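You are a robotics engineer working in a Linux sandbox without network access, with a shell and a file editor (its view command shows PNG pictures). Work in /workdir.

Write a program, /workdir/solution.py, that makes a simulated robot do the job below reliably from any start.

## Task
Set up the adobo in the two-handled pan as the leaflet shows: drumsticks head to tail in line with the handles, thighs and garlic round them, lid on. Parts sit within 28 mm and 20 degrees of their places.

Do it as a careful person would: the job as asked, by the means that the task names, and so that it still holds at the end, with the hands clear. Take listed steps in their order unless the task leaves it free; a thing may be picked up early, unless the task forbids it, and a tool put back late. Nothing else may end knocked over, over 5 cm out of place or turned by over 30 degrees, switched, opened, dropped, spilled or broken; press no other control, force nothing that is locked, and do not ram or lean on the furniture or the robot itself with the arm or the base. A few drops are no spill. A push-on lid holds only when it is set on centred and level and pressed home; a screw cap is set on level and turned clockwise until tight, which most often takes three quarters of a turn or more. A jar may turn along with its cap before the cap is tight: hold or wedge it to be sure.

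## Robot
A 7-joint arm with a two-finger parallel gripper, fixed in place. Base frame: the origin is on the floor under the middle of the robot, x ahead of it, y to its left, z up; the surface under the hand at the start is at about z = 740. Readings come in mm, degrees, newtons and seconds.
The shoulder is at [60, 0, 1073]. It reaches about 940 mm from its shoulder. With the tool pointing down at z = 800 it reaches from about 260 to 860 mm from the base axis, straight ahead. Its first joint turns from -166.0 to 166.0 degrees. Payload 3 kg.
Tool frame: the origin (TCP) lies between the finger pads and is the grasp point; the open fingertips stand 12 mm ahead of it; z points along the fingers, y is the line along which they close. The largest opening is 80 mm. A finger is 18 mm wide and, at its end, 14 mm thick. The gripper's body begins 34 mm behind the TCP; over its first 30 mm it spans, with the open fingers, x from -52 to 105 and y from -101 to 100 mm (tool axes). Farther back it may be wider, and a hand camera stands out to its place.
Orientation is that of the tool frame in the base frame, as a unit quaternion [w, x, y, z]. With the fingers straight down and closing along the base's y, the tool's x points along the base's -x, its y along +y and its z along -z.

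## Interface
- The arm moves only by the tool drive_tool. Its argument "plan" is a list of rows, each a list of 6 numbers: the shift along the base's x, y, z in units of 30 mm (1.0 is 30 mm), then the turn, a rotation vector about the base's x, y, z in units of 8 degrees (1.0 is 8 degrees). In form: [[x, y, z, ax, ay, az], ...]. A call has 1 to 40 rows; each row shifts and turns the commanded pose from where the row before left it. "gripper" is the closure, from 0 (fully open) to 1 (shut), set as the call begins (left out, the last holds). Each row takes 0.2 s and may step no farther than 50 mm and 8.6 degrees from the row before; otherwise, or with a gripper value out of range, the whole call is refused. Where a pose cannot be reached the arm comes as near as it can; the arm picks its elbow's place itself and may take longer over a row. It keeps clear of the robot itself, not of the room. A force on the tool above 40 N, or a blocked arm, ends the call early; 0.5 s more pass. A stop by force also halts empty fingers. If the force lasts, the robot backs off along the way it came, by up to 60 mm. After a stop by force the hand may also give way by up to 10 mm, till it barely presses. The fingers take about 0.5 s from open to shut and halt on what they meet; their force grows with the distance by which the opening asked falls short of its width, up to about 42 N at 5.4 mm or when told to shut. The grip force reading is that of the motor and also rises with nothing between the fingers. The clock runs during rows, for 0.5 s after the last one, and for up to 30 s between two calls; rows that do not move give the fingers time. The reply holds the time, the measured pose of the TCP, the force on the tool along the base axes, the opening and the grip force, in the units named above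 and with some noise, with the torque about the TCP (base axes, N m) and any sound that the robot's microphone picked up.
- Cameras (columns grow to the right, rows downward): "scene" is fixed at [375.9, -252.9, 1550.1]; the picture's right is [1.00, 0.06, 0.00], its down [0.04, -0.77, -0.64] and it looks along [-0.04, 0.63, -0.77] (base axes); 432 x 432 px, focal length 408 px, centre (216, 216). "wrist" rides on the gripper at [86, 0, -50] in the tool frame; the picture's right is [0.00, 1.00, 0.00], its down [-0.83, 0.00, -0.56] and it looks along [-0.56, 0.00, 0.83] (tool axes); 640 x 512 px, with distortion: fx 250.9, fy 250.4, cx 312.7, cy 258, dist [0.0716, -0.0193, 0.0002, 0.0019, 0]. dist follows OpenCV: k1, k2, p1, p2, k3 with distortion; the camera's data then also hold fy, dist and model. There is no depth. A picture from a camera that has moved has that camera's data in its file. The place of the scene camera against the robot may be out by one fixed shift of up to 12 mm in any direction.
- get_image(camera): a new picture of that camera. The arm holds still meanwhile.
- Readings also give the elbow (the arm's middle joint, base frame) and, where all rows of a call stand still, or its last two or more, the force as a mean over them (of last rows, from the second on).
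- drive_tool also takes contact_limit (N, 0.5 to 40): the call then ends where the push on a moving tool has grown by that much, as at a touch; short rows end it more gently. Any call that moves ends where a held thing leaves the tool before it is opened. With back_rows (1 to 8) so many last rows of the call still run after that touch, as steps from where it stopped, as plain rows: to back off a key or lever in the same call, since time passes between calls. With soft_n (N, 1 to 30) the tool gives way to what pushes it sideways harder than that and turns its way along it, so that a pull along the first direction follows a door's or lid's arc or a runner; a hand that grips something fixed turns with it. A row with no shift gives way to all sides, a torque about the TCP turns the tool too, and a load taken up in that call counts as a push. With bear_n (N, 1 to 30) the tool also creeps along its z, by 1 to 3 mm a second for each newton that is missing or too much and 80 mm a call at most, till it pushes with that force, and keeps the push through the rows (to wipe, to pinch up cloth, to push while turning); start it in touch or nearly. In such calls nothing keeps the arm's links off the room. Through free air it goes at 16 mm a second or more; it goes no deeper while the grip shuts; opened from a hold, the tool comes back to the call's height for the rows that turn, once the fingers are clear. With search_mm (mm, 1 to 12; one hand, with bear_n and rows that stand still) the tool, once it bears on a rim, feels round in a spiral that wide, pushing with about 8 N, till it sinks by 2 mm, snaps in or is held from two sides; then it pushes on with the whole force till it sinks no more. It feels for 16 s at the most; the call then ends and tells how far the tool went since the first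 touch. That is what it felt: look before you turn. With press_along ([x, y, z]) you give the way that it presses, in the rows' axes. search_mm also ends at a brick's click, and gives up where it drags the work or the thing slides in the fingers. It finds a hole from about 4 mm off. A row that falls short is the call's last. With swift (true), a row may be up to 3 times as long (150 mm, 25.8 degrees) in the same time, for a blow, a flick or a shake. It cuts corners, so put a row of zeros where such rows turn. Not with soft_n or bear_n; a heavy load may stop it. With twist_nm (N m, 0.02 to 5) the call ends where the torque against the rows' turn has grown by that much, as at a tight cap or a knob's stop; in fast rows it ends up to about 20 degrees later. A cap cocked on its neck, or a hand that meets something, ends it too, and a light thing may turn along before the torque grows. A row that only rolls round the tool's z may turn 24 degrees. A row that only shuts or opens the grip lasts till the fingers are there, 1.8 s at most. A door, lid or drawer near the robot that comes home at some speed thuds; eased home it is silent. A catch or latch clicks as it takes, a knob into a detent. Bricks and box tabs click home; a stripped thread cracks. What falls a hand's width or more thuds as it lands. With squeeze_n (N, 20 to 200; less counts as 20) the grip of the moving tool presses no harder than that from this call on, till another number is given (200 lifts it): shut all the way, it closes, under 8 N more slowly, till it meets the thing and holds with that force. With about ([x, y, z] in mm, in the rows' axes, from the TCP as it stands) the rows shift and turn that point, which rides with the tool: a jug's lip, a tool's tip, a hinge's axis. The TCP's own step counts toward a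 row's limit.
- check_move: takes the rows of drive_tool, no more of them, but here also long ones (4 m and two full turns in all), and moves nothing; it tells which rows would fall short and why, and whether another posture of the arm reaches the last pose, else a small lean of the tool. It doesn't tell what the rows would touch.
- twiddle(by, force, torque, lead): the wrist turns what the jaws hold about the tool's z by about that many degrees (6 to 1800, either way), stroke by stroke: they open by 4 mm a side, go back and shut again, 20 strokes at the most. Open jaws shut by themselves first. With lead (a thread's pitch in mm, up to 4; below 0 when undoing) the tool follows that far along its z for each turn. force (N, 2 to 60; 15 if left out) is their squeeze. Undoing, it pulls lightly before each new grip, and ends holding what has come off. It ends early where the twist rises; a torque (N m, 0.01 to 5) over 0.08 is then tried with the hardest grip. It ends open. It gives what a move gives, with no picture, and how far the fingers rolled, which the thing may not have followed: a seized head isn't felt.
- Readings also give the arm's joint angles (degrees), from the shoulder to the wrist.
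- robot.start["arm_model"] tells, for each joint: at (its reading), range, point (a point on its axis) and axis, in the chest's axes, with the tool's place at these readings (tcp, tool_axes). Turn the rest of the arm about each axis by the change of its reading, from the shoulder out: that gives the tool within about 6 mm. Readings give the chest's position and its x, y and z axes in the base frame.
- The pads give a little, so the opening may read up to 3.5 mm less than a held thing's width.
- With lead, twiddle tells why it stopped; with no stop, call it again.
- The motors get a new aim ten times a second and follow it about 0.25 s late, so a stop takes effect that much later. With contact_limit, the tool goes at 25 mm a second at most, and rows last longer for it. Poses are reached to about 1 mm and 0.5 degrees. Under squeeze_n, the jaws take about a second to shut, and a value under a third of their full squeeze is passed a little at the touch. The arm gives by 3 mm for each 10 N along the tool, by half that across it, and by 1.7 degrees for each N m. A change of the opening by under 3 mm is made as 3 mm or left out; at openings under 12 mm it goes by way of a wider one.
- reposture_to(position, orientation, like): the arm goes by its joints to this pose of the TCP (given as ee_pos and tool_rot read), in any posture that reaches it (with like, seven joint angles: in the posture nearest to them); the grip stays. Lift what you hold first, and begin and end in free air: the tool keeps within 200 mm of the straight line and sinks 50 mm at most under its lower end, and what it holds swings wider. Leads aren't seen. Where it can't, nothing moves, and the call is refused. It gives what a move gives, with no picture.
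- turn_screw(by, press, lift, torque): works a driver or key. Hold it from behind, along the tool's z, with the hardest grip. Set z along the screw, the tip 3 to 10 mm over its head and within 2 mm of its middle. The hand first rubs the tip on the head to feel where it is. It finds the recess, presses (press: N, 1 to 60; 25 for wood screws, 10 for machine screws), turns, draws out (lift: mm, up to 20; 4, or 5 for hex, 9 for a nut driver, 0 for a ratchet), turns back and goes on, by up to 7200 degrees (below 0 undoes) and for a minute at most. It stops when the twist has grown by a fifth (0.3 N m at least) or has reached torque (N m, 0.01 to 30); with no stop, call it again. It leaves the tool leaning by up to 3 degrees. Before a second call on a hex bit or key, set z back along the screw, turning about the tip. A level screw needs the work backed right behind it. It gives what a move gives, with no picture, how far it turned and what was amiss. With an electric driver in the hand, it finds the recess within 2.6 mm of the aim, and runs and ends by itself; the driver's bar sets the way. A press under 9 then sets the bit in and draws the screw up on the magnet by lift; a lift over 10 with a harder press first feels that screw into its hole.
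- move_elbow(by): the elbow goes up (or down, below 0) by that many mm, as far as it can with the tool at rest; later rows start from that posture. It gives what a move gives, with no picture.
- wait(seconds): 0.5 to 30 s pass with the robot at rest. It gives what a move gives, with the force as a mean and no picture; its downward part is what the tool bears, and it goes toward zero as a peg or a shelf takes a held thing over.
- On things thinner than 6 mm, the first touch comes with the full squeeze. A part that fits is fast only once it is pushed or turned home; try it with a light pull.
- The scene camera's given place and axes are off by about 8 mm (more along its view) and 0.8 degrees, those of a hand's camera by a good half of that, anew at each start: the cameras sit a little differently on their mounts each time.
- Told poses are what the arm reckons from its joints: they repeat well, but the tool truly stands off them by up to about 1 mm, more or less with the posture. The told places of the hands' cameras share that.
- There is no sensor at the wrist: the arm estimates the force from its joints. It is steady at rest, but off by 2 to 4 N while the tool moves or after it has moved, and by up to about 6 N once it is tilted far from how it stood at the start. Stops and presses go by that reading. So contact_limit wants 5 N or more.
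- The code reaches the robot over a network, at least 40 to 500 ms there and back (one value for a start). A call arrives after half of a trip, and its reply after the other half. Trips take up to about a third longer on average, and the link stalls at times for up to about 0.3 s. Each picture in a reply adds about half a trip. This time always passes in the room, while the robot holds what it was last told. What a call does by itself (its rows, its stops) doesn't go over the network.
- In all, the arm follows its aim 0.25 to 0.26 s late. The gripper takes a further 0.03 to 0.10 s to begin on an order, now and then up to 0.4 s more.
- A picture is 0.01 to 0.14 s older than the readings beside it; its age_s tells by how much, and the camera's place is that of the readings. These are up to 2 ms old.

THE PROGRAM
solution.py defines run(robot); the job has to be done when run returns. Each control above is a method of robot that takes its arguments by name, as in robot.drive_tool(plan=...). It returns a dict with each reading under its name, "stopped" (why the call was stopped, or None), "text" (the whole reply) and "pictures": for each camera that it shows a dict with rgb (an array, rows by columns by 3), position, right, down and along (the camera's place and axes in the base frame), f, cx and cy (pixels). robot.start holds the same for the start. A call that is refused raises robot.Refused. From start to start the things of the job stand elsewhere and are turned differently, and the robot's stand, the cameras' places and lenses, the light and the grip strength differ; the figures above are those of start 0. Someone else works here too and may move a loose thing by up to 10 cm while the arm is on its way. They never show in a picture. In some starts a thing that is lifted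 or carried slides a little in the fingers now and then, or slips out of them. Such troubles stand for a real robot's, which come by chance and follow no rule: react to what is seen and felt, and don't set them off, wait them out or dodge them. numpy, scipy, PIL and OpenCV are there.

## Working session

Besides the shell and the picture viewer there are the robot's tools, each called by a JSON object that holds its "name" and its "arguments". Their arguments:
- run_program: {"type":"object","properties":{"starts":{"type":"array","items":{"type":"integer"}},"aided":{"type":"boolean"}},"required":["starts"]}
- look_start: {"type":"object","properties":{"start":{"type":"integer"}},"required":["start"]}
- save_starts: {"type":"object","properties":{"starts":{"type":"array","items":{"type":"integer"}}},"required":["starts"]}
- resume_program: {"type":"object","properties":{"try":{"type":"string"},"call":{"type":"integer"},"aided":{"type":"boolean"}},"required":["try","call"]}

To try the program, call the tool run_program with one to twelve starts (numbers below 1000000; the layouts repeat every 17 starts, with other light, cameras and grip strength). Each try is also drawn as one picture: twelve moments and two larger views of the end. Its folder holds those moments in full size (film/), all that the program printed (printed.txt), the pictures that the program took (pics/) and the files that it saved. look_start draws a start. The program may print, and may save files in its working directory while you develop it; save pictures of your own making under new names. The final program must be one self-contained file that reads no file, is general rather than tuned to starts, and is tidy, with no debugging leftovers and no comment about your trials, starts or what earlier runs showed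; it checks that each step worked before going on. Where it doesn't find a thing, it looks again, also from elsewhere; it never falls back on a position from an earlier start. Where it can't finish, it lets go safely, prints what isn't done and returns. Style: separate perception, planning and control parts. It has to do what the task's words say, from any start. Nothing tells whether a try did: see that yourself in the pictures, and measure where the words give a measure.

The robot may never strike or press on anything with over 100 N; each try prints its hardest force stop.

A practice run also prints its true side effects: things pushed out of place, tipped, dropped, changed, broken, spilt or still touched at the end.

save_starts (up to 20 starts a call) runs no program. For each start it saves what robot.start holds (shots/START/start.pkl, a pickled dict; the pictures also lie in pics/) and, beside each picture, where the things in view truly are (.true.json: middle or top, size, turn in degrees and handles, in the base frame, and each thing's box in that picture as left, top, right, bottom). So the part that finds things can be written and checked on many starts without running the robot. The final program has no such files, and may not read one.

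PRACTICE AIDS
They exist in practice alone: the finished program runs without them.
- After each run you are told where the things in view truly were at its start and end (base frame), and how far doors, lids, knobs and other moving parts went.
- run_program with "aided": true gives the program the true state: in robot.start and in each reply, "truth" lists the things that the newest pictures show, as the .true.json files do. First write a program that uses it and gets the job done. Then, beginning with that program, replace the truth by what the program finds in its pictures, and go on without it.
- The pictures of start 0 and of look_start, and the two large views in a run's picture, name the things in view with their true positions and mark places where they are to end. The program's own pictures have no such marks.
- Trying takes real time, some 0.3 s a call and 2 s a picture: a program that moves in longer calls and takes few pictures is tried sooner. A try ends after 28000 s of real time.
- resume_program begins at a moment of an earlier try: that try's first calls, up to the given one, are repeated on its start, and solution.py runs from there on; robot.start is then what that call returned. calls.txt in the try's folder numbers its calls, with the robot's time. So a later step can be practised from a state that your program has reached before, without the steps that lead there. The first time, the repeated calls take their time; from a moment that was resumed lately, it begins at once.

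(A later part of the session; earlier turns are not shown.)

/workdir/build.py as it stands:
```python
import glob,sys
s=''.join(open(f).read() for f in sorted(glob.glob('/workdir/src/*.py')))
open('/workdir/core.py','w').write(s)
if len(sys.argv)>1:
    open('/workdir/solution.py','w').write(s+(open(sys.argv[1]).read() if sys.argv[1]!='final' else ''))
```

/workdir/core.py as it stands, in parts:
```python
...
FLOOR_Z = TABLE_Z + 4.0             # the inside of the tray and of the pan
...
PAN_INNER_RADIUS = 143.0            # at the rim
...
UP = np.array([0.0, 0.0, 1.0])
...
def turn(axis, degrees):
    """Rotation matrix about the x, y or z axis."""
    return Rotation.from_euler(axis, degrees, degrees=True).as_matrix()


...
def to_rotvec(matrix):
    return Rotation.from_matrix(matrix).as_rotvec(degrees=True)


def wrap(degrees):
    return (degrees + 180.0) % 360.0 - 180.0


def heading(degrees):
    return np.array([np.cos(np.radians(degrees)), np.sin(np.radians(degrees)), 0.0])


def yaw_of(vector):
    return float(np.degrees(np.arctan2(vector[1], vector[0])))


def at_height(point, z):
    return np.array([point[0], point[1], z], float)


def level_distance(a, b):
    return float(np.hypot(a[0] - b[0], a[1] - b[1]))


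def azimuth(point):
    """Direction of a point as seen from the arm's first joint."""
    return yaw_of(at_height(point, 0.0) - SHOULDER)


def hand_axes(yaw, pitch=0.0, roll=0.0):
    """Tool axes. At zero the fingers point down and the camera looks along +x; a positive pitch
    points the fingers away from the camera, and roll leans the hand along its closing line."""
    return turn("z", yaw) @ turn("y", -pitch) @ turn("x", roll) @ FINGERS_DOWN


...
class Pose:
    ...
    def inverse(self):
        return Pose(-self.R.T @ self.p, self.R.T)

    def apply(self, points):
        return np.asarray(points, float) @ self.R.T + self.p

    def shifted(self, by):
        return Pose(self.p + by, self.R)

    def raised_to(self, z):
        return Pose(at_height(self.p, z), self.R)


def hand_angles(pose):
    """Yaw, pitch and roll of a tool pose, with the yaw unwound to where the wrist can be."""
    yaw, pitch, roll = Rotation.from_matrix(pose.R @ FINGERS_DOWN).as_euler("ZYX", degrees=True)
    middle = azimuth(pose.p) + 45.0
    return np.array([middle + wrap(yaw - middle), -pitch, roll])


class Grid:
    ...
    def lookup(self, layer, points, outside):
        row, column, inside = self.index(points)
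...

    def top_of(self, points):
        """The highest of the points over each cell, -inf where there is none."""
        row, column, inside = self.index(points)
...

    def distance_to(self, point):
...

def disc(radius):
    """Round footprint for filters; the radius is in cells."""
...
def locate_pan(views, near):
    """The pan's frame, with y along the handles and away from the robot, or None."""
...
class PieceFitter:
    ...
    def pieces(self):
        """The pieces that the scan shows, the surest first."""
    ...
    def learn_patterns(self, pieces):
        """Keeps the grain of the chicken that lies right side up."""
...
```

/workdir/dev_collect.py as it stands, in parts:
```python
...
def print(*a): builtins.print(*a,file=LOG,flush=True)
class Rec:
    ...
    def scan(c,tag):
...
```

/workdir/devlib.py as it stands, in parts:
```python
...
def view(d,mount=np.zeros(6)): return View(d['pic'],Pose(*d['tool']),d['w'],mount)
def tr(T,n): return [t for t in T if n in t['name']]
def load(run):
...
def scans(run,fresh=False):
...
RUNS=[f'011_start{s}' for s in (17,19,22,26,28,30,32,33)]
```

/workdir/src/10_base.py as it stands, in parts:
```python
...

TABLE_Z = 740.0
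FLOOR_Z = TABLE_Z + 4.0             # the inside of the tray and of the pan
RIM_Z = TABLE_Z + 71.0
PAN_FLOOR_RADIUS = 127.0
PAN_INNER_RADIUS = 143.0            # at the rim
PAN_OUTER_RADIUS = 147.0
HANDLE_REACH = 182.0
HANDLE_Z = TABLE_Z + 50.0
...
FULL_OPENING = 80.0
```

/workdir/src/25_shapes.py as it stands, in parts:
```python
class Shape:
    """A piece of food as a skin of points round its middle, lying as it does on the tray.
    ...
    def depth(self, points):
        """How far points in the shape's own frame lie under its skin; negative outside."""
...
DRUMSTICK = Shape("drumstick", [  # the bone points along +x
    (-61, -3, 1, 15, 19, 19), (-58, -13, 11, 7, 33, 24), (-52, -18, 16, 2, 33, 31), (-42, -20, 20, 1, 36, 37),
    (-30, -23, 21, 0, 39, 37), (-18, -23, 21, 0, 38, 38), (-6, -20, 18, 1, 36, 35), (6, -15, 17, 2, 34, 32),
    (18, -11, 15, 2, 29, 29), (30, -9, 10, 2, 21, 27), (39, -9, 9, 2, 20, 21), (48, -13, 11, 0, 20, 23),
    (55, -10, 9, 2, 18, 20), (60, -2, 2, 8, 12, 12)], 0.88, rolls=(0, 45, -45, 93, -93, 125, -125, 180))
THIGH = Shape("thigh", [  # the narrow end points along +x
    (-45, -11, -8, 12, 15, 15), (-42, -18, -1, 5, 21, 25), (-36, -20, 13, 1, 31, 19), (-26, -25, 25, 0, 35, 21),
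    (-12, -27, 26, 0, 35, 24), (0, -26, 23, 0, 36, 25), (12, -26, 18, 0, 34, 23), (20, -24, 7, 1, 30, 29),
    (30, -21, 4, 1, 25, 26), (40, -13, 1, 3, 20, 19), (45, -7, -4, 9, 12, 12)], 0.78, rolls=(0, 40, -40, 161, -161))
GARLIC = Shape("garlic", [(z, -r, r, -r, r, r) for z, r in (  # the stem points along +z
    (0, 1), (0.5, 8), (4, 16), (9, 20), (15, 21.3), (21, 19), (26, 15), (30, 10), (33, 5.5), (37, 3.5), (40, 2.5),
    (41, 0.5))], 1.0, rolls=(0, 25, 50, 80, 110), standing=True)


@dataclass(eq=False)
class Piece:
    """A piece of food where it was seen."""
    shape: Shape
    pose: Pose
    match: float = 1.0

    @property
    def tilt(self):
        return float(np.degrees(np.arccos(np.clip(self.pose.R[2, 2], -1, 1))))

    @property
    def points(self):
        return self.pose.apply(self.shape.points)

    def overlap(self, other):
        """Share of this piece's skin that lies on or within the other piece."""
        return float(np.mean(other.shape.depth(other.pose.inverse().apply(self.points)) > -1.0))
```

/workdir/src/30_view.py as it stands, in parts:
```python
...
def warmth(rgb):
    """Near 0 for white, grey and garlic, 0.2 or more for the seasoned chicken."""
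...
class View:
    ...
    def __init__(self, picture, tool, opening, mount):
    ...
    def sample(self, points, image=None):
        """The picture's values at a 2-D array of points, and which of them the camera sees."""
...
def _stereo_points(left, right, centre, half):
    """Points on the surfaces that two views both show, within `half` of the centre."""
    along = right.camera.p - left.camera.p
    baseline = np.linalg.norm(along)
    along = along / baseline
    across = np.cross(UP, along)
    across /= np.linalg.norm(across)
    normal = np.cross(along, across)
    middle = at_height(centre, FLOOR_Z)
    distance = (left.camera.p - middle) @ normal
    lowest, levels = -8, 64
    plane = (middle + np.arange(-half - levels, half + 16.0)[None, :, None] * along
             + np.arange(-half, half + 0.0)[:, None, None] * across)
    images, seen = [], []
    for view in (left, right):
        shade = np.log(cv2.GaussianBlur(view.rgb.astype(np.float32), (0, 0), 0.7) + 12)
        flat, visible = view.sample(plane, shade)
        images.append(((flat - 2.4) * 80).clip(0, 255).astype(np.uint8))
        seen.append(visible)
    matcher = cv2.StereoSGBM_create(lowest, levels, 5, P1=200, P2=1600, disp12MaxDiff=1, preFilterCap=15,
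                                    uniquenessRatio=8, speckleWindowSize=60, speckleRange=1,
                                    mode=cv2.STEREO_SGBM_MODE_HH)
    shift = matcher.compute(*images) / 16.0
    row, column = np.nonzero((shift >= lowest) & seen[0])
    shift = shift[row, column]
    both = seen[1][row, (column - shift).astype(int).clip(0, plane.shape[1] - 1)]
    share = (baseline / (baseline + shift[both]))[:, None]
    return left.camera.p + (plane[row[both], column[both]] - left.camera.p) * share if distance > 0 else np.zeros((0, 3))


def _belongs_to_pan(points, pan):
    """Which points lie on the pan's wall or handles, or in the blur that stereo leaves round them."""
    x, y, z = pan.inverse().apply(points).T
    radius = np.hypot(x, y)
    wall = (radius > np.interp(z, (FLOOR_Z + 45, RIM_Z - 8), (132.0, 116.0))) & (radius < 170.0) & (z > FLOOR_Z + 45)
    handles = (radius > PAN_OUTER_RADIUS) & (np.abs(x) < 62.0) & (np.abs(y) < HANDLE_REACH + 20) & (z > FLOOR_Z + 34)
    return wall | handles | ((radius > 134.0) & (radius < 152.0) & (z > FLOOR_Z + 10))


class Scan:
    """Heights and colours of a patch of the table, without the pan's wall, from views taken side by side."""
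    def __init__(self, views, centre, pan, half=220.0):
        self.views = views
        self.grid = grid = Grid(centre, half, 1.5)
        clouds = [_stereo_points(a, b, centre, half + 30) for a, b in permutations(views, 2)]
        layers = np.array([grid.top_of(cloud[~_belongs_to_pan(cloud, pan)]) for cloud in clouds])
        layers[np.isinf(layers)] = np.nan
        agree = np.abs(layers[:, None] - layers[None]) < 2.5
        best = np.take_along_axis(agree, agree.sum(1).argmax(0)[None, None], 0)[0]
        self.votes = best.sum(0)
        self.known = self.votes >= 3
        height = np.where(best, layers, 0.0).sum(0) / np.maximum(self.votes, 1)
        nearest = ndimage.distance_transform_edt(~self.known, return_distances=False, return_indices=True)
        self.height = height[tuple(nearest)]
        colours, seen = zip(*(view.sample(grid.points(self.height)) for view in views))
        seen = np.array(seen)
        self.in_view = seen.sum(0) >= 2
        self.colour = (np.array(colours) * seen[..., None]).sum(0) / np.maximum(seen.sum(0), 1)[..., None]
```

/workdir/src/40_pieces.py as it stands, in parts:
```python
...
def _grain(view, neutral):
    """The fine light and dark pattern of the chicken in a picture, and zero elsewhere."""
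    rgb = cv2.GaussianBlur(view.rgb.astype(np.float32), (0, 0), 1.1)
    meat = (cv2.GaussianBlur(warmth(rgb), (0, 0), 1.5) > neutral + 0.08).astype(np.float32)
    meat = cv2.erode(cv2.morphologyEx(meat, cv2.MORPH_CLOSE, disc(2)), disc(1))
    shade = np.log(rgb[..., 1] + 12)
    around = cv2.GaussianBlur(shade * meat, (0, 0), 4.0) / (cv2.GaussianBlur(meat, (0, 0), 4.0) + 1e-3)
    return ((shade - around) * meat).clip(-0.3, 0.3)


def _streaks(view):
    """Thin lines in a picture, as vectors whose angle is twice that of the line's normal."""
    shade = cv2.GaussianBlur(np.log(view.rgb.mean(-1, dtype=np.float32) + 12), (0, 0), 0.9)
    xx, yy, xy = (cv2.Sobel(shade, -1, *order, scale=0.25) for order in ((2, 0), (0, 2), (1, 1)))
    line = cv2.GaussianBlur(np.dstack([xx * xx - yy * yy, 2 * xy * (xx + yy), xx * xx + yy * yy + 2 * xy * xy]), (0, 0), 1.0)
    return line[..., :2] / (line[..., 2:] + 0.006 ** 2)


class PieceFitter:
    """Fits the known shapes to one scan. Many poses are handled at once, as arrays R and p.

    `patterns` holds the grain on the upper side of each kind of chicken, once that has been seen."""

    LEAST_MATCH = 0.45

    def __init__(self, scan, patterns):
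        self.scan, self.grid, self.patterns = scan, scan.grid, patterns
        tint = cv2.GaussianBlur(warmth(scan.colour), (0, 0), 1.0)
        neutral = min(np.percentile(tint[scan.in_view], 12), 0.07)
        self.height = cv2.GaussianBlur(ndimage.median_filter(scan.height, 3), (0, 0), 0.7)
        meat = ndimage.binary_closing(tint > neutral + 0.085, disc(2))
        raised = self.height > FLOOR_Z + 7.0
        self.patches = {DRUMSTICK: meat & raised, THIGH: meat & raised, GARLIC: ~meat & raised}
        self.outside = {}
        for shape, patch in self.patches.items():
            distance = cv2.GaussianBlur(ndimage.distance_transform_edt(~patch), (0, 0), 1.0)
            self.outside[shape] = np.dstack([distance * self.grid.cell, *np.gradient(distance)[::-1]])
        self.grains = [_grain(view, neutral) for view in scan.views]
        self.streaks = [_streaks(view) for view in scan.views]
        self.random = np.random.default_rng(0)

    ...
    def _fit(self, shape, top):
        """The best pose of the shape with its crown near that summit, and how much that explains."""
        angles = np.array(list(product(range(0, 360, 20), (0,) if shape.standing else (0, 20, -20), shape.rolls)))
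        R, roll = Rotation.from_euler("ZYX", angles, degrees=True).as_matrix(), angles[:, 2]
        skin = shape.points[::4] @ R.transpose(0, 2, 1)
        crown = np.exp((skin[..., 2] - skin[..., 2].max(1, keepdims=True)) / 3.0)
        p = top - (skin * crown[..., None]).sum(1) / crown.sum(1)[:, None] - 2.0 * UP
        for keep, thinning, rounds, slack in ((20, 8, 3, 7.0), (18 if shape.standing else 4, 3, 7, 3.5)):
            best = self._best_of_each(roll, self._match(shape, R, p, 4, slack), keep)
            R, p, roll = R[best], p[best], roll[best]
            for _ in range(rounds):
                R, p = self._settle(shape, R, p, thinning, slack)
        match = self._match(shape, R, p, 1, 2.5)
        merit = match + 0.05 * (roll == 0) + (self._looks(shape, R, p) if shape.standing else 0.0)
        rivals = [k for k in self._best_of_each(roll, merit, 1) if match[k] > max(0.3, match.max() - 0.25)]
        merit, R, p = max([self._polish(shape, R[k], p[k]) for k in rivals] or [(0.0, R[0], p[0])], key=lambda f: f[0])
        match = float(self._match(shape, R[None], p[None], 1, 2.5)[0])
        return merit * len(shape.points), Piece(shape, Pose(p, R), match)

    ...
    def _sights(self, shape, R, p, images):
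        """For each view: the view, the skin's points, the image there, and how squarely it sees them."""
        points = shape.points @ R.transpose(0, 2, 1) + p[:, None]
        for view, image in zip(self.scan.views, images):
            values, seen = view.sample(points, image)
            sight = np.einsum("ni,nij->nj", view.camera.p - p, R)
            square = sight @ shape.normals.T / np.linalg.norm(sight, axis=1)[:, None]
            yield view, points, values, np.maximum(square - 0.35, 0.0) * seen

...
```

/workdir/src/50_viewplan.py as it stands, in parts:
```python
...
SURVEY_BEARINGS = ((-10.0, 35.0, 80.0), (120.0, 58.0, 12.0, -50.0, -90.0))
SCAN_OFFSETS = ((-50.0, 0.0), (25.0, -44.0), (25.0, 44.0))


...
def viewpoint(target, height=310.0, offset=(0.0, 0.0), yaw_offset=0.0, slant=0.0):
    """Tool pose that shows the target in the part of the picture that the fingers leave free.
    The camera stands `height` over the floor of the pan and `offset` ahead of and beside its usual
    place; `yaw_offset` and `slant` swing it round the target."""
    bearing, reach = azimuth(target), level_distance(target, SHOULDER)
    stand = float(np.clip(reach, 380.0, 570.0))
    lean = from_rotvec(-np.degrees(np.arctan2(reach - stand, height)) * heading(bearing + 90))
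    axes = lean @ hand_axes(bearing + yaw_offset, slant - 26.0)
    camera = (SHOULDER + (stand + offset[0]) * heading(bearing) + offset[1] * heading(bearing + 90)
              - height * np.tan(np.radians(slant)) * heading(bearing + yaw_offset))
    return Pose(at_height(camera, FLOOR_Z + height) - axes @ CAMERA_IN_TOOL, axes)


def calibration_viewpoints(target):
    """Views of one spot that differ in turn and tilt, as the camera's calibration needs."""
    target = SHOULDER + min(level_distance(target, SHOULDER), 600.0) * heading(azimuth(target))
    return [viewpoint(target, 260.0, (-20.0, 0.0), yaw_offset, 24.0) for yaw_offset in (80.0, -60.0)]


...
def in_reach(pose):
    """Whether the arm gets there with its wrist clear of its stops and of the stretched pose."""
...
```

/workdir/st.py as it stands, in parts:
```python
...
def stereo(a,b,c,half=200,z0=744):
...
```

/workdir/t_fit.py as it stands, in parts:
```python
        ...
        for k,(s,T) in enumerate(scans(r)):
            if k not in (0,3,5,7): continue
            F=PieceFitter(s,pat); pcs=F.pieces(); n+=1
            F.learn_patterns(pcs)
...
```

View /workdir/tmp/b.png

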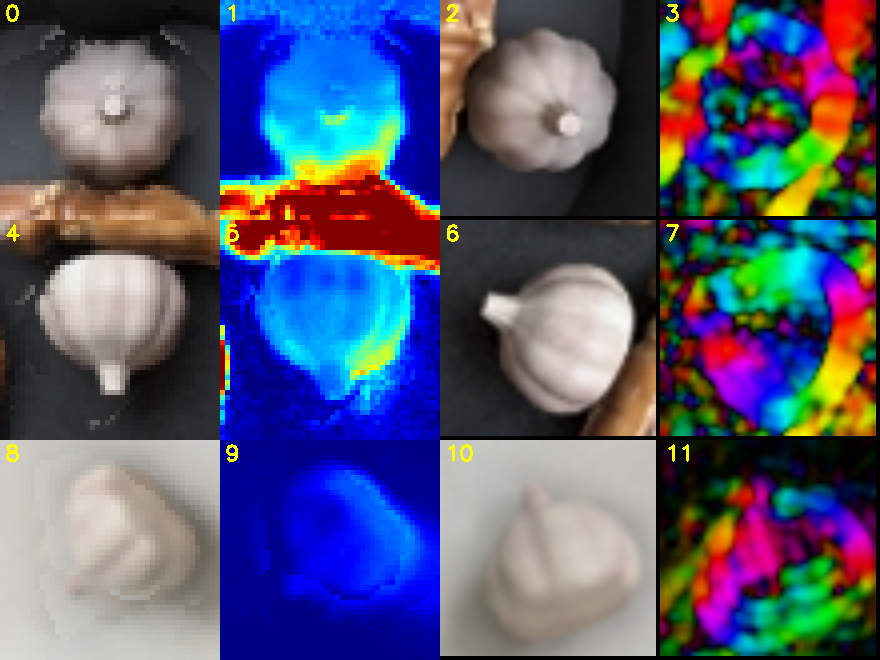

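```bash
cd /workdir && python3 - <<'EOF'
p='/workdir/src/40_pieces.py'; s=open(p).read()
s=s.replace('''class PieceFitter:
    """Fits the known shapes to one scan. Many poses are handled at once, as arrays R and p.

    `patterns` holds the grain on the upper side of each kind of chicken, once that has been seen."""
''','''@dataclass
class Looks:
    """What this room's light and camera make of things: the warmth of the white tray, and the
    grain on the upper side of each kind of chicken."""
    neutral: float
    patterns: dict = field(default_factory=dict)

    @classmethod
    def of_tray(cls, scan):
        colours = scan.colour[scan.in_view & (scan.height < FLOOR_Z + 7.0)]
        palest = colours[colours.min(1) >= np.percentile(colours.min(1), 80)]
        return cls(float(np.clip(np.median(warmth(palest)), -0.04, 0.08)))


class PieceFitter:
    """Fits the known shapes to one scan. Many poses are handled at once, as arrays R and p."""
''')
s=s.replace('''    def __init__(self, scan, patterns):
        self.scan, self.grid, self.patterns = scan, scan.grid, patterns
        tint = cv2.GaussianBlur(warmth(scan.colour), (0, 0), 1.0)
        neutral = min(np.percentile(tint[scan.in_view], 12), 0.07)
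''','''    def __init__(self, scan, looks):
        self.scan, self.grid, self.patterns = scan, scan.grid, looks.patterns
        tint = cv2.GaussianBlur(warmth(scan.colour), (0, 0), 1.0) - looks.neutral
''')
s=s.replace("tint > neutral + 0.085","tint > 0.075").replace("GARLIC: ~meat & raised","GARLIC: (tint < 0.11) & raised").replace("_grain(view, neutral) for","_grain(view, looks.neutral) for").replace("> neutral + 0.08)","> neutral + 0.07)")
s=s.replace("np.maximum(square - 0.35, 0.0) * seen","np.maximum(square - (0.7 if shape.standing else 0.35), 0.0) * seen")
s=s.replace("(0, 20, -20)","(0, 20, -20, 45, -45)").replace("0.006 ** 2","0.004 ** 2")
open(p,'w').write(s)
p='/workdir/src/25_shapes.py'; s=open(p).read()
s=s.replace("(33, 5.5), (37, 3.5), (40, 2.5),\n    (41, 0.5))]","(33, 5), (36, 3.8), (40.5, 3.3),\n    (41, 0.5))]")
open(p,'w').write(s)
p='/workdir/src/30_view.py'; s=open(p).read()
s=s.replace('''        clouds = [_stereo_points(a, b, centre, half + 30) for a, b in permutations(views, 2)]
        layers = np.array([grid.top_of(cloud[~_belongs_to_pan(cloud, pan)]) for cloud in clouds])
''','''        clouds = [_stereo_points(a, b, centre, half + 30) for a, b in permutations(views, 2)]
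        layers = np.array([grid.top_of(points[~_belongs_to_pan(points, warm, pan)]) for points, warm in clouds])
''')
s=s.replace("def _belongs_to_pan(points, pan):","def _belongs_to_pan(points, warm, pan):")
s=s.replace("    return wall | handles | ((radius > 134.0) & (radius < 152.0) & (z > FLOOR_Z + 10))","    foot = (radius > 134.0) & (radius < 152.0) & (z > FLOOR_Z + 10)\n    return (wall | handles | foot) & ~(warm & (radius < PAN_INNER_RADIUS - 3))")
s=s.replace('''    """Points on the surfaces that two views both show, within `half` of the centre."""''','''    """Points on the surfaces that two views both show, within `half` of the centre, and which of
    them have a warm colour."""''')
s=s.replace('''    distance = (left.camera.p - middle) @ normal
''','').replace('''    normal = np.cross(along, across)
''','')
s=s.replace('''    share = (baseline / (baseline + shift[both]))[:, None]
    return left.camera.p + (plane[row[both], column[both]] - left.camera.p) * share if distance > 0 else np.zeros((0, 3))
''','''    row, column, share = row[both], column[both], baseline / (baseline + shift[both, None])
    warm = warmth(left.sample(plane)[0][row, column].astype(float)) > 0.15
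    return left.camera.p + (plane[row, column] - left.camera.p) * share, warm
''')
open(p,'w').write(s)
p='t_fit.py'; s=open(p).read()
s=s.replace("pat={}","pat=Looks.of_tray(scans(r)[0][0]); print(r,round(pat.neutral,3))").replace("            if k not in (0,3,5,7): continue\n","")
open(p,'w').write(s)
EOF
python3 build.py; rm tmp/scans_*; python3 t_fit.py
```

```text
011_start17 0.033
17/7 off garlic [110.  96.   0.  10.   0.   0.] 0.81
011_start19 0.012
19/1 WRONG thigh drumstick [ 54.  132.5   0.    6.3  -8.2 -11.9   0.6 106.7] 0.64
011_start22 -0.021
011_start26 -0.002
26/5 off drumstick [171. 134.   2.   0.  -1.   9.] 0.7
26/6 off garlic [42. 86. 12. -0. -5.  0.] 0.79
011_start28 -0.002
28/4 off drumstick [171. 137.  -1.  -3.  -0.  -2.] 0.76
011_start30 0.003
30/6 off garlic [ 0. 14. -2. -1.  0.  0.] 0.82
011_start32 0.04
32/7 off garlic [101. 118.   6.  -4.   1.   0.] 0.77
011_start33 -0.003
33/7 off garlic [34. 69.  2.  0. -3.  0.] 0.65
drumstick True 85 tilt err [1.8 4.3] xy [0.8 1.8] z [-1.7 -0.2  1.2] yaw [-2.5 -0.8  1.1] match [0.5  0.73 0.83]
drumstick False 44 tilt err [ 1.5 25.7] xy [1.2 2.7] z [-2.6 -0.5  1.8] yaw [-2.6  0.8  3.8] match [0.56 0.57 0.73]
thigh True 53 tilt err [2.2 4.7] xy [0.9 2. ] z [-2.2 -1.   0.5] yaw [-5.8 -3.  -0.1] match [0.64 0.74 0.85]
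thigh False 6 tilt err [1.5 3.3] xy [1.1 2.6] z [-0.2  0.6  2.5] yaw [-2.5 -1.8 -0.4] match [0.8  0.8  0.82]
garlic True 23 tilt err [2.1 9.1] xy [0.8 1.9] z [-0.5  0.6  2.2] yaw [0. 0. 0.] match [0.63 0.69 0.79]
garlic False 16 tilt err [ 4.7 36.8] xy [ 2.6 10.8] z [-3.5 -0.1  2.2] yaw [0. 0. 0.] match [0.47 0.6  0.79]
5.007664307951927
```

```bash
cd /workdir
python3 - <<'EOF'
p='/workdir/src/25_shapes.py'; s=open(p).read()
a=s.index("THIGH = "); b=s.index("GARLIC = ")
s=s[:a]+'''THIGH = Shape("thigh", [  # the narrow end points along +x
    (-45, -9, -6, 12, 15, 15), (-42, -16, 1, 5, 21, 25), (-36, -18, 15, 1, 31, 19), (-26, -24, 26, 0, 35, 21),
    (-12, -26.5, 26.5, 0, 35, 24), (0, -26, 23, 0, 36, 25), (12, -26.5, 17.5, 0, 34, 23), (20, -25, 6, 1, 30, 29),
    (30, -22.5, 2.5, 1, 25, 26), (40, -15, -1, 3, 20, 19), (45, -9, -6, 9, 12, 12)], 0.78, rolls=(0, 40, -40, 161, -161))
'''+s[b:]
s+='''

@dataclass(frozen=True)
class Slot:
    """A place on the leaflet, in the pan's frame: y runs along the handles. `aim` is where the piece
    is set down, a little off the place where that makes room for the fingers."""
    shape: Shape
    place: tuple
    yaw: float
    aim: tuple

    def misfit(self, piece, pan):
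        """How far a piece is off this place, as a share of what the task allows."""
        local = pan.inverse() @ piece.pose
        distance = np.linalg.norm(local.p - (*self.place, FLOOR_Z + self.shape.rest_height))
        angle = piece.tilt if self.shape.standing else np.linalg.norm(to_rotvec(local.R @ turn("z", -self.yaw)))
        return float(max(distance / PLACE_TOLERANCE, angle / ANGLE_TOLERANCE))


LEAFLET = (
    Slot(DRUMSTICK, (0, 0), -90.0, (0, 0)),
    Slot(DRUMSTICK, (-50, 0), 90.0, (-56, 0)),
    Slot(DRUMSTICK, (50, 0), 90.0, (56, 0)),
    Slot(THIGH, (0, 92), 0.0, (0, 93)),
    Slot(THIGH, (0, -92), 180.0, (0, -93)),
    Slot(GARLIC, (-100, 0), 0.0, (-103, 0)),
    Slot(GARLIC, (100, 0), 0.0, (103, 0)),
)
'''
open(p,'w').write(s)
p='/workdir/src/10_base.py'; s=open(p).read()
s=s.replace("TABLE_Z = 740.0\n","PLACE_TOLERANCE = 28.0\nANGLE_TOLERANCE = 20.0\n\nTABLE_Z = 740.0\n").replace("RIM_Z = TABLE_Z + 71.0\n","TRAY_RIM_Z = TABLE_Z + 14.0\nRIM_Z = TABLE_Z + 71.0\n")
open(p,'w').write(s)
p='/workdir/src/50_viewplan.py'; s=open(p).read()
s=s.replace("SCAN_OFFSETS = ((-50.0, 0.0), (25.0, -44.0), (25.0, 44.0))\n","")
s=s.replace('''def calibration_viewpoints''','''def scan_viewpoints(target, height=315.0, yaw_offset=0.0):
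    """Three views side by side, for stereo."""
    return [viewpoint(target, height, height * np.array(offset), yaw_offset)
            for offset in ((-0.11, 0.0), (0.13, -0.14), (0.13, 0.14))]


def calibration_viewpoints''').replace("380.0, 570.0","370.0, 550.0")
open(p,'w').write(s)
EOF
cat > src/45_scene.py <<'EOF'


def still_in_place(view, piece, scan):
    """Whether a new picture shows the piece where the scan had it."""
    footprint = np.isfinite(scan.grid.top_of(piece.pose.apply(piece.shape.skin)))
    patch = ndimage.binary_dilation(footprint, disc(3))
    rows, columns = (slice(cells.min(), cells.max() + 1) for cells in np.nonzero(patch))
    points, patch = scan.grid.points(scan.height)[rows, columns], patch[rows, columns]

    def detail(colours):
        shade = np.log(colours.mean(-1, dtype=np.float32) + 12)
        return cv2.GaussianBlur(shade, (0, 0), 0.8) - cv2.GaussianBlur(shade, (0, 0), 3.0)

    before, blurred, scores = detail(scan.colour[rows, columns]), cv2.GaussianBlur(view.rgb, (0, 0), 1.5), {}
    for shift in product(range(-8, 9, 2), repeat=2):
        colours, seen = view.sample(points + (*shift, 0.0), blurred)
        usable = patch & ndimage.binary_erosion(seen, disc(2), border_value=1)
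        if usable.sum() > 0.3 * patch.sum():
            scores[shift] = np.corrcoef(before[usable], detail(colours)[usable])[0, 1]
    best = max(scores, key=scores.get, default=None)
    return best is not None and scores[best] > 0.45 and np.hypot(*best) < 3.0


def free_tray_spots(scan, looks, pieces, pan):
    """Points on the tray's floor that lie well inside its rim, the innermost first."""
    pale = (np.abs(warmth(scan.colour) - looks.neutral) < 0.06) & (scan.colour.mean(-1) > 70.0)
    floor = pale & scan.in_view & (scan.height < TRAY_RIM_Z + 4.0)
    for piece in pieces:
        floor |= ndimage.binary_dilation(np.isfinite(scan.grid.top_of(piece.points)), disc(7))
    floor &= scan.grid.distance_to(pan.p) > PAN_OUTER_RADIUS + 10.0
    inside = ndimage.distance_transform_edt(np.pad(ndimage.binary_fill_holes(floor), 1))[1:-1, 1:-1] * scan.grid.cell
    inside, points = inside[::16, ::16], scan.grid.points(0.0)[::16, ::16]
    return list(points[inside > 50.0][np.argsort(-inside[inside > 50.0])])


def _pan_points():
    """Points on the pan's wall and handles, in its own frame."""
    ring = np.array([heading(angle) for angle in np.arange(0.0, 360.0, 1.5)])
    levels = [(np.interp(z, (FLOOR_Z, RIM_Z), (PAN_FLOOR_RADIUS, PAN_INNER_RADIUS)), z)
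              for z in np.linspace(FLOOR_Z, RIM_Z, 12)] + [(PAN_OUTER_RADIUS, RIM_Z)]
    handles = [(x, side * y, HANDLE_Z + 6.0) for x in range(-42, 43, 6) for side in (-1, 1)
               for y in np.linspace(PAN_OUTER_RADIUS, HANDLE_REACH, 6)]
    return np.vstack([radius * ring + z * UP for radius, z in levels] + [handles])


class Scene:
    """What is known of the table: the pan, the pieces of food and whatever else stands up from it."""

    PAN_POINTS = _pan_points()
    TRUSTED_RADIUS = 190.0

    def __init__(self, pan, tray):
        self.pan, self.tray = pan, tray
        self.looks = None
        self.pieces = []
        self.scan_of = {}
        self.others = np.zeros((0, 3))
        self.tray_spots = []

    def in_pan(self, point):
        return level_distance(point, self.pan.p) < PAN_OUTER_RADIUS

    def absorb(self, views, centre):
        """Replaces what is known of the pan's inside, or of the table round `centre`, by a new scan."""
        scan = Scan(views, centre, self.pan)
        self.looks = self.looks or Looks.of_tray(scan)
        fitter = PieceFitter(scan, self.looks)
        found = fitter.pieces()
        fitter.learn_patterns(found)

        def shown(piece):
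            if self.in_pan(piece.pose.p) != self.in_pan(centre):
                return False
            return scan.grid.lookup(scan.in_view, piece.points, False).mean() > 0.85

        fresh = [piece for piece in found if shown(piece)]
        self.pieces = fresh + [old for old in self.pieces if not shown(old) and all(old.overlap(p) < 0.1 for p in fresh)]
        self.scan_of = {piece: self.scan_of.get(piece, scan) for piece in self.pieces}
        self._note_others(scan, found)
        if level_distance(centre, self.tray) < 40.0:
            self.tray_spots = free_tray_spots(scan, self.looks, fresh, self.pan)

    def _note_others(self, scan, pieces):
        """Keeps the tall things of a scan that are neither the pan nor a known piece."""
        tall = ndimage.binary_opening(scan.known & (scan.height > TRAY_RIM_Z + 9.0), disc(2))
        tall &= np.abs(scan.grid.distance_to(self.pan.p) - PAN_INNER_RADIUS) > 25.0
        for piece in pieces + self.pieces:
            tall &= ~ndimage.binary_dilation(np.isfinite(scan.grid.top_of(piece.points)), disc(10))
        kept = self.others[~scan.grid.lookup(scan.in_view, self.others, False)]
        self.others = np.vstack([kept, scan.grid.points(scan.height)[::3, ::3][tall[::3, ::3]]])

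    def forget(self, piece):
        self.pieces = [other for other in self.pieces if other is not piece]

    def obstacles(self, near, without, reach=190.0):
        """Points of everything but one piece that lie within `reach` of a place."""
        points = np.vstack([self.pan.apply(self.PAN_POINTS), self.others]
                           + [piece.points for piece in self.pieces if piece is not without])
        return points[(np.linalg.norm(points[:, :2] - near[:2], axis=1) < reach) & (points[:, 2] > FLOOR_Z + 4.0)]

    def filled(self, within):
        """The piece that lies in each slot to within that share of the tolerance, by slot."""
        return {slot: piece for slot, piece in product(LEAFLET, self.pieces)
                if piece.shape is slot.shape and slot.misfit(piece, self.pan) < within}

    def count(self, shape):
        return sum(piece.shape is shape for piece in self.pieces)
EOF
cat > src/55_plan.py <<'EOF'


# ======================================================================================
# Planning: how to take a piece and how to let it go
# ======================================================================================

FINGER_HALF_WIDTH = 9.0
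FINGER_TIP = 12.0
RELEASE_GAP = 3.5                   # each finger moves this far off a piece to let it go
CLEAR_Z = RIM_Z + 12.0              # nothing that the hand passes over is higher
BODY_CORNERS = np.array([(x, side * y, z) for side in (-1, 1) for x, y, z in (
    (-22, 101, -34), (22, 101, -34), (-32, 101, -64), (32, 101, -64), (-32, 101, -95), (32, 101, -95),
    (106, 22, -34), (106, 22, -75), (-52, 45, -48), (-60, 45, -200))], float)


def _finger_thickness(z):
    return np.interp(z, (-22.0, -6.0), (26.5, 14.0))


def _finger_corners(opening):
    return np.array([(x, side * (opening / 2 + _finger_thickness(z)), z) for side in (-1, 1)
                     for x in (-FINGER_HALF_WIDTH, FINGER_HALF_WIDTH) for z in (FINGER_TIP, -22.0)])


def _finger_clearance(points, opening):
    """Least distance from the fingers to points in the tool frame, over the last axis but one."""
    x, y, z = np.abs(points[..., 0]), np.abs(points[..., 1]) - opening / 2, points[..., 2]
    return np.maximum.reduce([x - FINGER_HALF_WIDTH, -y - RELEASE_GAP, y - _finger_thickness(z),
                              z - FINGER_TIP]).min(-1, initial=99.0)


def _body_clearance(points):
    """The same for the hand's body, its camera, and the bracket and plug between them."""
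    x, y, z = points[..., 0], np.abs(points[..., 1]), points[..., 2]
    palm = np.maximum.reduce([np.abs(x) - np.interp(z, (-64.0, -34.0), (32.0, 22.0)), y - 101.0, z + 34.0])
    camera = np.maximum.reduce([np.abs(x - 86.0) - 20.0, y - 22.0, z + 34.0])
    between = np.maximum.reduce([np.abs(x - 10.0) - 62.0, y - 45.0, z + 48.0])
    return np.minimum.reduce([palm, camera, between]).min(-1, initial=99.0)


def _floor_clearance(pose, opening):
    return min(pose.apply(_finger_corners(opening))[:, 2].min() - FLOOR_Z,
               pose.apply(BODY_CORNERS)[:, 2].min() - TRAY_RIM_Z)


def _tightness(clearance):
    """Cost of passing this close to something."""
    return 0.4 * np.maximum(4.0 - clearance, 0.0) ** 2


@dataclass
class Grip:
    pose: Pose                      # of the tool as the fingers begin to close
    opening: float
    width: float                    # of the piece between the pads
    held: Pose                      # of the piece in the tool frame, once the fingers have closed
    cost: float


@dataclass
class Goal:
    """Where a piece may be set down: `aims` are (cost, point, yaw or None), `leans` are the hand's
    (pitch, roll), and `worst_tilt` is how far from right side up the piece may be let go."""
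    aims: list
    leans: list
    worst_tilt: float
    tilt_cost: float


@dataclass
class Transfer:
    """The hand's poses for moving one piece, in the order in which it passes them."""
    piece: Piece
    grip: Grip
    hover: Pose
    near: Pose
    lifted: Pose
    over: Pose
    entry: Pose
    release: Pose
    cost: float

    @property
    def poses(self):
        return [self.hover, self.near, self.grip.pose, self.near, self.lifted, self.over, self.entry, self.release]


def slot_goal(slot, pan):
    shifts = ((0, 0), (3, 0), (-3, 0), (0, 3), (0, -3), (7, 0), (-7, 0), (0, 7), (0, -7), (13, 0), (-13, 0), (0, 13), (0, -13))
    yaw = None if slot.shape.standing else yaw_of(pan.R[:, 0]) + slot.yaw
    aims = [(np.hypot(*shift) / 5.0, pan.apply((*np.add(slot.aim, shift), 0.0)), yaw) for shift in shifts]
    return Goal(aims, list(product((0, 10, -10, 20, -20, 30, -30), (0, 5, -5, 10, -10, 16, -16))), 24.0, 0.08)


def tray_goal(spots, worst_tilt):
    """Anywhere on the tray, as nearly right side up as the hand can turn it."""
    aims = [(0.1 * rank, spot, None) for rank, spot in enumerate(spots[:24])]
    return Goal(aims, list(product(range(-60, 61, 15), (0, 15, -15, 25, -25, 35, -35, 45, -45))), worst_tilt, 0.25)


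class TransferPlanner:
    """Searches grips and releases for one piece, the cheapest first."""

    DROPS = np.array([1.5, 4, 7, 10, 13, 16, 19, 22, 25, 28, 31, 34, 37, 40, 44, 48, 52])

    def __init__(self, scene, piece, goal, failed_grips):
        self.scene, self.piece, self.goal, self.failed_grips = scene, piece, goal, failed_grips
        self.skin = piece.points
        self.skin_normals = piece.shape.normals @ piece.pose.R.T
        self.balance = piece.pose.apply(piece.shape.balance)
        self.around = scene.obstacles(piece.pose.p, piece)
        self.beside = scene.obstacles(piece.pose.p, piece, 100.0)
        self.around_aims = [scene.obstacles(point, piece, 150.0) for _, point, _ in goal.aims]
        self.lean_axes = np.array([hand_axes(0.0, *lean) for lean in goal.leans])

    def transfers(self, wanted=6):
        """A few good transfers, the best first."""
        found = []
        for bound, grip in self._grips():
            if len(found) >= wanted or (found and bound > min(transfer.cost for transfer in found)):
                break
            for candidate in (grip, self._turned_round(grip)):
                release = self._release(candidate) if in_reach(candidate.pose) else None
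                if release:
                    found.append(self._path(candidate, *release))
        return sorted(found, key=lambda transfer: transfer.cost)

    def _lean_costs(self, up):
        """For each of the goal's leans, the cost of letting go with the piece's top along `up` of the tool."""
        tilts = np.degrees(np.arccos((self.lean_axes[:, 2] @ up).clip(-1, 1)))
        costs = self.goal.tilt_cost * tilts + 0.02 * np.abs(self.goal.leans).sum(1)
        return np.where(tilts <= self.goal.worst_tilt, costs, np.inf)

    def _grips(self):
        """Yields the best grip for each attitude of the hand, with a lower bound of the whole cost, rising."""
        standing, top = self.piece.shape.standing, self.piece.pose.R[:, 2]
        attitudes = []
        for skew, pitch, roll in product(range(0, 180, 15) if standing else (0, 7, -7, 14, -14),
                                         (0, 10, -10, 20, -20, 32, -32, 45, -45), (0, 7, -7, 13, -13, 19, -19)):
            R = hand_axes(yaw_of(self.piece.pose.R[:, 2 if standing else 0]) + skew, pitch, roll)
            own = 0.05 * abs(pitch) + 0.12 * abs(roll) + (0.0 if standing else 0.1 * abs(skew))
            up = R.T @ top
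            attitudes.append((own + min(self._lean_costs(up).min(), self._lean_costs(up * (-1, -1, 1)).min()), own, R))
        waiting = []
        for bound, own, R in sorted(attitudes, key=lambda attitude: attitude[0]) + [(np.inf, 0.0, None)]:
            while waiting and waiting[0][0] <= bound:
                yield waiting.pop(0)
            if bound == np.inf:
                return
            grip = self._best_grip(R)
            if grip:
                waiting.append((bound + grip.cost, replace(grip, cost=grip.cost + own)))
                waiting.sort(key=lambda entry: entry[0])

    def _best_grip(self, R):
        """The best place for the fingers with the hand in this attitude, or None."""
        skin, normals, beside = ((self.skin - self.balance) @ R, self.skin_normals @ R, (self.beside - self.balance) @ R)
        best = None
        for x in (0, 4, -4) if self.piece.shape.standing else range(-32, 33, 4):
            slab = np.abs(skin[:, 0] - x) < FINGER_HALF_WIDTH
            lane = beside[np.abs(beside[:, 0] - x) < FINGER_HALF_WIDTH + 2.0]
            for z in skin[slab, 2].mean() - np.array([1.0, 4.0, 7.0, 10.0, 13.0]) if slab.sum() > 50 else ():
                grip = self._try_grip(R, x, z, skin[slab], normals[slab], lane, best.cost if best else np.inf)
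                best = grip or best
        return best

    def _try_grip(self, R, x, z, skin, normals, lane, to_beat):
        """A grip with the TCP at x and z from the piece's balance point, if it costs less than `to_beat`."""
        padded = skin[:, 2] - z < FINGER_TIP - 3.0
        lane = lane[lane[:, 2] - z < FINGER_TIP + 2.0]
        cost, faces, gaps = (x / 14.0) ** 2, [], []
        if padded.sum() < 20:
            return None
        for side in (1, -1):
            out = np.where(padded, side * skin[:, 1], -np.inf)
            touch = out > out.max() - 1.0
            normal = normals[touch].mean(0)
            slant = np.degrees(np.arctan2(np.hypot(normal[0], min(normal[2], 0.0)), side * normal[1]))
            near_tip = max(skin[touch, 2].mean() - z - 3.0, 0.0)
            outer = lane[side * lane[:, 1] > out.max() - 3.0]
            room = (side * outer[:, 1] - _finger_thickness(outer[:, 2] - z)).min(initial=99.0) - out.max()
            if slant > 32.0 or room < -2.0:
                return None
            cost += (slant / 16.0) ** 2 + (near_tip / 4.0) ** 2 + _tightness(room / 2)
            faces.append(side * out.max())
            gaps.append(float(np.clip(room / 2, 1.5, 8.0)))
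        width, middle = faces[0] - faces[1], (faces[0] + faces[1]) / 2
        opening = width + sum(gaps)
        pose = Pose(self.balance + R @ (x, middle + (gaps[0] - gaps[1]) / 2, z), R)
        cost += sum(3.0 for failed in self.failed_grips if np.linalg.norm(failed.p - pose.p) < 5.0
                    and abs(failed.R[:, 1] @ R[:, 1]) > 0.99)
        if cost >= to_beat or opening > FULL_OPENING or _floor_clearance(pose, opening) < 2.0:
            return None
        around = pose.inverse().apply(np.vstack([self.around[::2], self.skin[::4]]))
        clearance = max(_body_clearance(around), _body_clearance(around * (-1, -1, 1)))
        cost += _tightness(clearance)
        if clearance < 1.0 or cost >= to_beat:
            return None
        closed = Pose(self.balance + R @ (x, middle, z), R)
        return Grip(pose, opening, width, closed.inverse() @ self.piece.pose, cost)

    @staticmethod
    def _turned_round(grip):
        half_turn = Pose(np.zeros(3), turn("z", 180.0))
        return replace(grip, pose=grip.pose @ half_turn, held=half_turn @ grip.held)

    def _release(self, grip):
        """The best pose to let go in, and its cost, or None."""
        if _body_clearance(grip.pose.inverse().apply(self.around)) < 1.0:
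            return None
        lean_costs, options = self._lean_costs(grip.held.R[:, 2]), []
        for lean in np.argsort(lean_costs)[:14]:
            axes = self.lean_axes[lean]
            for index, (aim_cost, point, yaw) in enumerate(self.goal.aims):
                yaws = np.arange(0, 360, 15) + yaw_of(self.scene.pan.R[:, 0]) if yaw is None else [yaw - yaw_of(axes @ grip.held.R[:, 0])]
                for hand_yaw in yaws:
                    twist = abs(wrap(hand_yaw - azimuth(point) - 45.0)) + abs(hand_angles(grip.pose)[0] - azimuth(grip.pose.p) - 45.0)
                    options.append((lean_costs[lean] + aim_cost + 0.002 * twist, index, hand_yaw, lean))
        best, best_cost = None, np.inf
        for cost, index, hand_yaw, lean in sorted(options)[:400]:
            if cost >= best_cost:
                break
            pose, extra = self._lowest_release(grip, turn("z", hand_yaw) @ self.lean_axes[lean], index)
            if cost + extra < best_cost:
                best, best_cost = pose, cost + extra
        return (best, best_cost) if best else None

    def _lowest_release(self, grip, R, index):
        """The height at which to let go over an aim, with the hand clear, and its cost."""
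        shape, around = self.piece.shape, self.around_aims[index]
        piece = Pose(self.goal.aims[index][1], R @ grip.held.R)
        piece = piece.raised_to(FLOOR_Z - (shape.points @ piece.R[2]).min())
        tool = piece @ grip.held.inverse()
        if not in_reach(tool):
            return None, np.inf
        close = piece.inverse().apply(around)
        close = close[(np.abs(close) < np.abs(shape.points).max(0) + 4.0).all(1)]
        room = -shape.depth(close).max() if len(close) else 4.0
        if room < -3.0:
            return None, np.inf
        opening = grip.width + 2 * RELEASE_GAP
        local = tool.inverse().apply(around)
        lifts = self.DROPS[:, None, None] * R[2]
        fingers = _finger_clearance(local[np.abs(local[:, :2]).max(1) < 75.0] - lifts, opening)
        body = _body_clearance(local[local[:, 2] < -15.0][::2] - lifts)
        floor = _floor_clearance(tool, opening) + self.DROPS
        fall = self.DROPS + piece.apply(shape.balance)[2] - FLOOR_Z - shape.rest_height - shape.balance[2]
        costs = 0.1 * fall + _tightness(fingers) + _tightness(body) + _tightness(floor) + 0.3 * _tightness(room)
        costs[np.minimum.reduce([fingers, body, floor]) < 1.0] = np.inf
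        return tool.shifted(self.DROPS[costs.argmin()] * UP), costs.min()

    def _path(self, grip, release, cost):
        """Adds the poses that lead to the grip and from there over the rim to the release."""
        def backed_off(pose):
            return pose.shifted(-30.0 * pose.R[:, 2])

        def over(pose, attitudes, points, clear):
            lowest = min((points @ R[2]).min() for R in attitudes)
            return pose.raised_to(max(pose.p[2], clear - lowest))

        hand = np.vstack([BODY_CORNERS, _finger_corners(grip.opening)])
        loaded = np.vstack([hand, grip.held.apply(self.piece.shape.points)])
        swing = [hand_axes(*angles) for angles in np.linspace(hand_angles(grip.pose), hand_angles(release), 7)]
        near, entry = backed_off(grip.pose), release.shifted(25.0 * UP)
        return Transfer(self.piece, grip, over(near, [near.R], hand, CLEAR_Z), near,
                        over(near, swing, loaded, CLEAR_Z + 10.0), over(entry, swing, loaded, CLEAR_Z + 10.0),
                        entry, release, grip.cost + cost)
EOF
python3 build.py; cat > t_plan.py <<'EOF'
from devlib import *
import time,sys
def scene_of(r,ks):
    D,m=load(r); S=[d for d in D if d['tag']=='scan']
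    sc=Scene(locate_pan([view(D[3],m)],tr(D[3]['truth'],'handled')[0]['centre']),S[0]['centre'])
    for k in ks: sc.absorb([view(d,m) for d in S[3*k:3*k+3]],S[3*k]['centre'])
    return sc,D,m
def show(t,sc):
    g=t.grip; loc=t.piece.pose.inverse()@g.pose; pl=sc.pan.inverse()@t.release@g.held
    return f"{t.piece.shape.name[:5]} cost {t.cost:.1f} grip {g.cost:.1f} at {loc.p.round()} z {g.pose.p[2]:.0f} skew {wrap(2*(hand_angles(g.pose)[0]-yaw_of(t.piece.pose.R[:,0])))/2:.0f} lean {hand_angles(g.pose)[1:].round()} open {g.opening:.0f} w {g.width:.0f} | place {pl.p.round()} tilt {Piece(None,pl).tilt:.0f} z {t.release.p[2]:.0f} lean {hand_angles(t.release)[1:].round()} yaw {hand_angles(g.pose)[0]-azimuth(g.pose.p):.0f}>{hand_angles(t.release)[0]-azimuth(t.release.p):.0f}"
if __name__=='__main__':
  for r in RUNS[:int(sys.argv[1])]:
    sc,D,m=scene_of(r,[0]); print(r,len(sc.pieces),len(sc.others),len(sc.tray_spots))
    print('  hover',[(still_in_place(view(d,m),p,sc.scan_of[p])) for d in D if d['tag']=='hover' for p in [min(sc.pieces,key=lambda p:level_distance(p.pose.p,d['tool'][0]))]])
    for slot in LEAFLET:
        t0=time.time(); c=[p for p in sc.pieces if p.shape is slot.shape and not sc.in_pan(p.pose.p)]
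        if not c: print('none'); continue
        ts=[t for p in c for t in TransferPlanner(sc,p,slot_goal(slot,sc.pan),[]).transfers()]
        if not ts: print('no plan',slot.place); continue
        t=min(ts,key=lambda t:t.cost); print('  ',show(t,sc),round(time.time()-t0,1))
        sc.forget(t.piece); pl=t.release@t.grip.held; sc.pieces.append(Piece(slot.shape,Pose(at_height(pl.p,FLOOR_Z+slot.shape.rest_height),turn('z',yaw_of(pl.R[:,0])))))
EOF
python3 t_plan.py 3
```

```text
011_start17 7 0 62
  hover [np.True_, np.False_, np.False_, np.True_, np.True_, np.False_, np.False_]
   drums cost 0.7 grip 0.2 at [-13.  -1.   1.] z 764 skew 0 lean [-0.  0.] open 59 w 44 | place [  0.   0. 765.] tilt 0 z 766 lean [-0.  5.] yaw 108>-7 4.4
   drums cost 2.4 grip 0.2 at [-17.  -1.   1.] z 763 skew 0 lean [-0.  0.] open 60 w 44 | place [-59.   0. 773.] tilt 2 z 774 lean [ 0. -5.] yaw 110>166 3.4
   drums cost 6.0 grip 4.4 at [-37.  -4.   4.] z 767 skew 7 lean [-0.  0.] open 56 w 45 | place [ 56.  -0. 770.] tilt 4 z 774 lean [-0.  5.] yaw 109>186 2.4
   thigh cost 5.8 grip 0.3 at [-4. -0.  0.] z 760 skew 0 lean [-0.  0.] open 69 w 53 | place [ -0.  90. 800.] tilt 1 z 800 lean [-0.  5.] yaw 13>-97 4.9
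   thigh cost 5.5 grip 0.3 at [-4. -0. -0.] z 759 skew 0 lean [-0.  0.] open 69 w 53 | place [ -0. -90. 801.] tilt 2 z 800 lean [-0.  5.] yaw 23>82 1.7
   garli cost 2.2 grip 0.0 at [-0. -0. -3.] z 762 skew 16 lean [-0.  0.] open 59 w 43 | place [-103.    0.  784.] tilt 2 z 781 lean [-0.  0.] yaw 42>57 11.2
   garli cost 2.7 grip 0.2 at [-0. -0. -2.] z 763 skew -16 lean [-0.  0.] open 58 w 42 | place [103.  -0. 784.] tilt 5 z 781 lean [-0.  0.] yaw -5>79 5.0
011_start19 7 0 59
  hover [np.False_, np.True_, np.True_, np.True_, np.True_, np.False_, np.False_]
   drums cost 0.7 grip 0.2 at [-13.  -1.   1.] z 764 skew 0 lean [-0.  0.] open 60 w 44 | place [ -0.  -0. 765.] tilt 1 z 765 lean [-0.  5.] yaw 108>-16 2.5
   drums cost 2.8 grip 0.2 at [-17.  -1.   1.] z 765 skew 0 lean [-0.  0.] open 60 w 44 | place [-59.  -0. 774.] tilt 7 z 775 lean [-0. -5.] yaw 108>157 3.6
   drums cost 6.4 grip 4.5 at [-33.  -4.   1.] z 765 skew 14 lean [-0.  0.] open 58 w 47 | place [ 56.  -0. 769.] tilt 10 z 768 lean [-0. 10.] yaw 118>182 2.7
   thigh cost 6.7 grip 1.0 at [-8. -1.  0.] z 760 skew -7 lean [-0.  0.] open 69 w 53 | place [ -0.  90. 797.] tilt 2 z 797 lean [-0.  0.] yaw 188>68 5.3
   thigh cost 5.5 grip 0.2 at [-5.  0.  1.] z 761 skew -0 lean [-0.  0.] open 69 w 53 | place [ -0. -90. 804.] tilt 1 z 805 lean [-0.  0.] yaw 27>71 1.6
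   garli cost 2.0 grip 0.1 at [ 0. -0. -2.] z 764 skew 22 lean [-0.  0.] open 59 w 43 | place [-103.   -0.  784.] tilt 0 z 781 lean [-0.  0.] yaw 48>49 12.9
   garli cost 2.4 grip 0.1 at [-0. -0. -2.] z 763 skew 64 lean [-0.  0.] open 58 w 42 | place [103.  -0. 784.] tilt 4 z 781 lean [-0.  0.] yaw 64>69 5.3
011_start22 7 0 58
  hover [np.True_, np.True_, np.True_, np.True_, np.True_, np.True_, np.True_]
   drums cost 0.6 grip 0.2 at [-13.  -1.   1.] z 764 skew 0 lean [-0.  0.] open 59 w 44 | place [ -0.   0. 765.] tilt 1 z 765 lean [-0.  0.] yaw 90>-15 4.5
   drums cost 3.1 grip 0.2 at [-13.  -1.   1.] z 765 skew 0 lean [-0.  0.] open 60 w 44 | place [-56.  -0. 788.] tilt 1 z 789 lean [-0.  0.] yaw 91>160 6.0
   drums cost 5.9 grip 4.1 at [-37.  -4.   4.] z 768 skew 7 lean [-0.  0.] open 56 w 45 | place [ 56.   0. 770.] tilt 8 z 774 lean [-0.  5.] yaw 96>177 4.5
   thigh cost 5.9 grip 0.3 at [-4. -0. -0.] z 761 skew 0 lean [-0.  0.] open 69 w 53 | place [  0.  90. 801.] tilt 2 z 800 lean [-0. -5.] yaw 183>77 8.6
   thigh cost 5.5 grip 0.5 at [-9. -0.  0.] z 761 skew 0 lean [-0.  0.] open 68 w 52 | place [ -0. -90. 795.] tilt 4 z 795 lean [-0. 10.] yaw 11>73 3.7
   garli cost 2.0 grip 0.1 at [-0.  0. -3.] z 763 skew 51 lean [-0.  0.] open 59 w 43 | place [-103.   -0.  783.] tilt 0 z 781 lean [-0.  0.] yaw 50>51 20.9
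   garli cost 2.4 grip 0.1 at [ 0. -0. -2.] z 763 skew 24 lean [-0.  0.] open 58 w 42 | place [103.  -0. 784.] tilt 4 z 781 lean [-0.  0.] yaw 40>70 5.8
```

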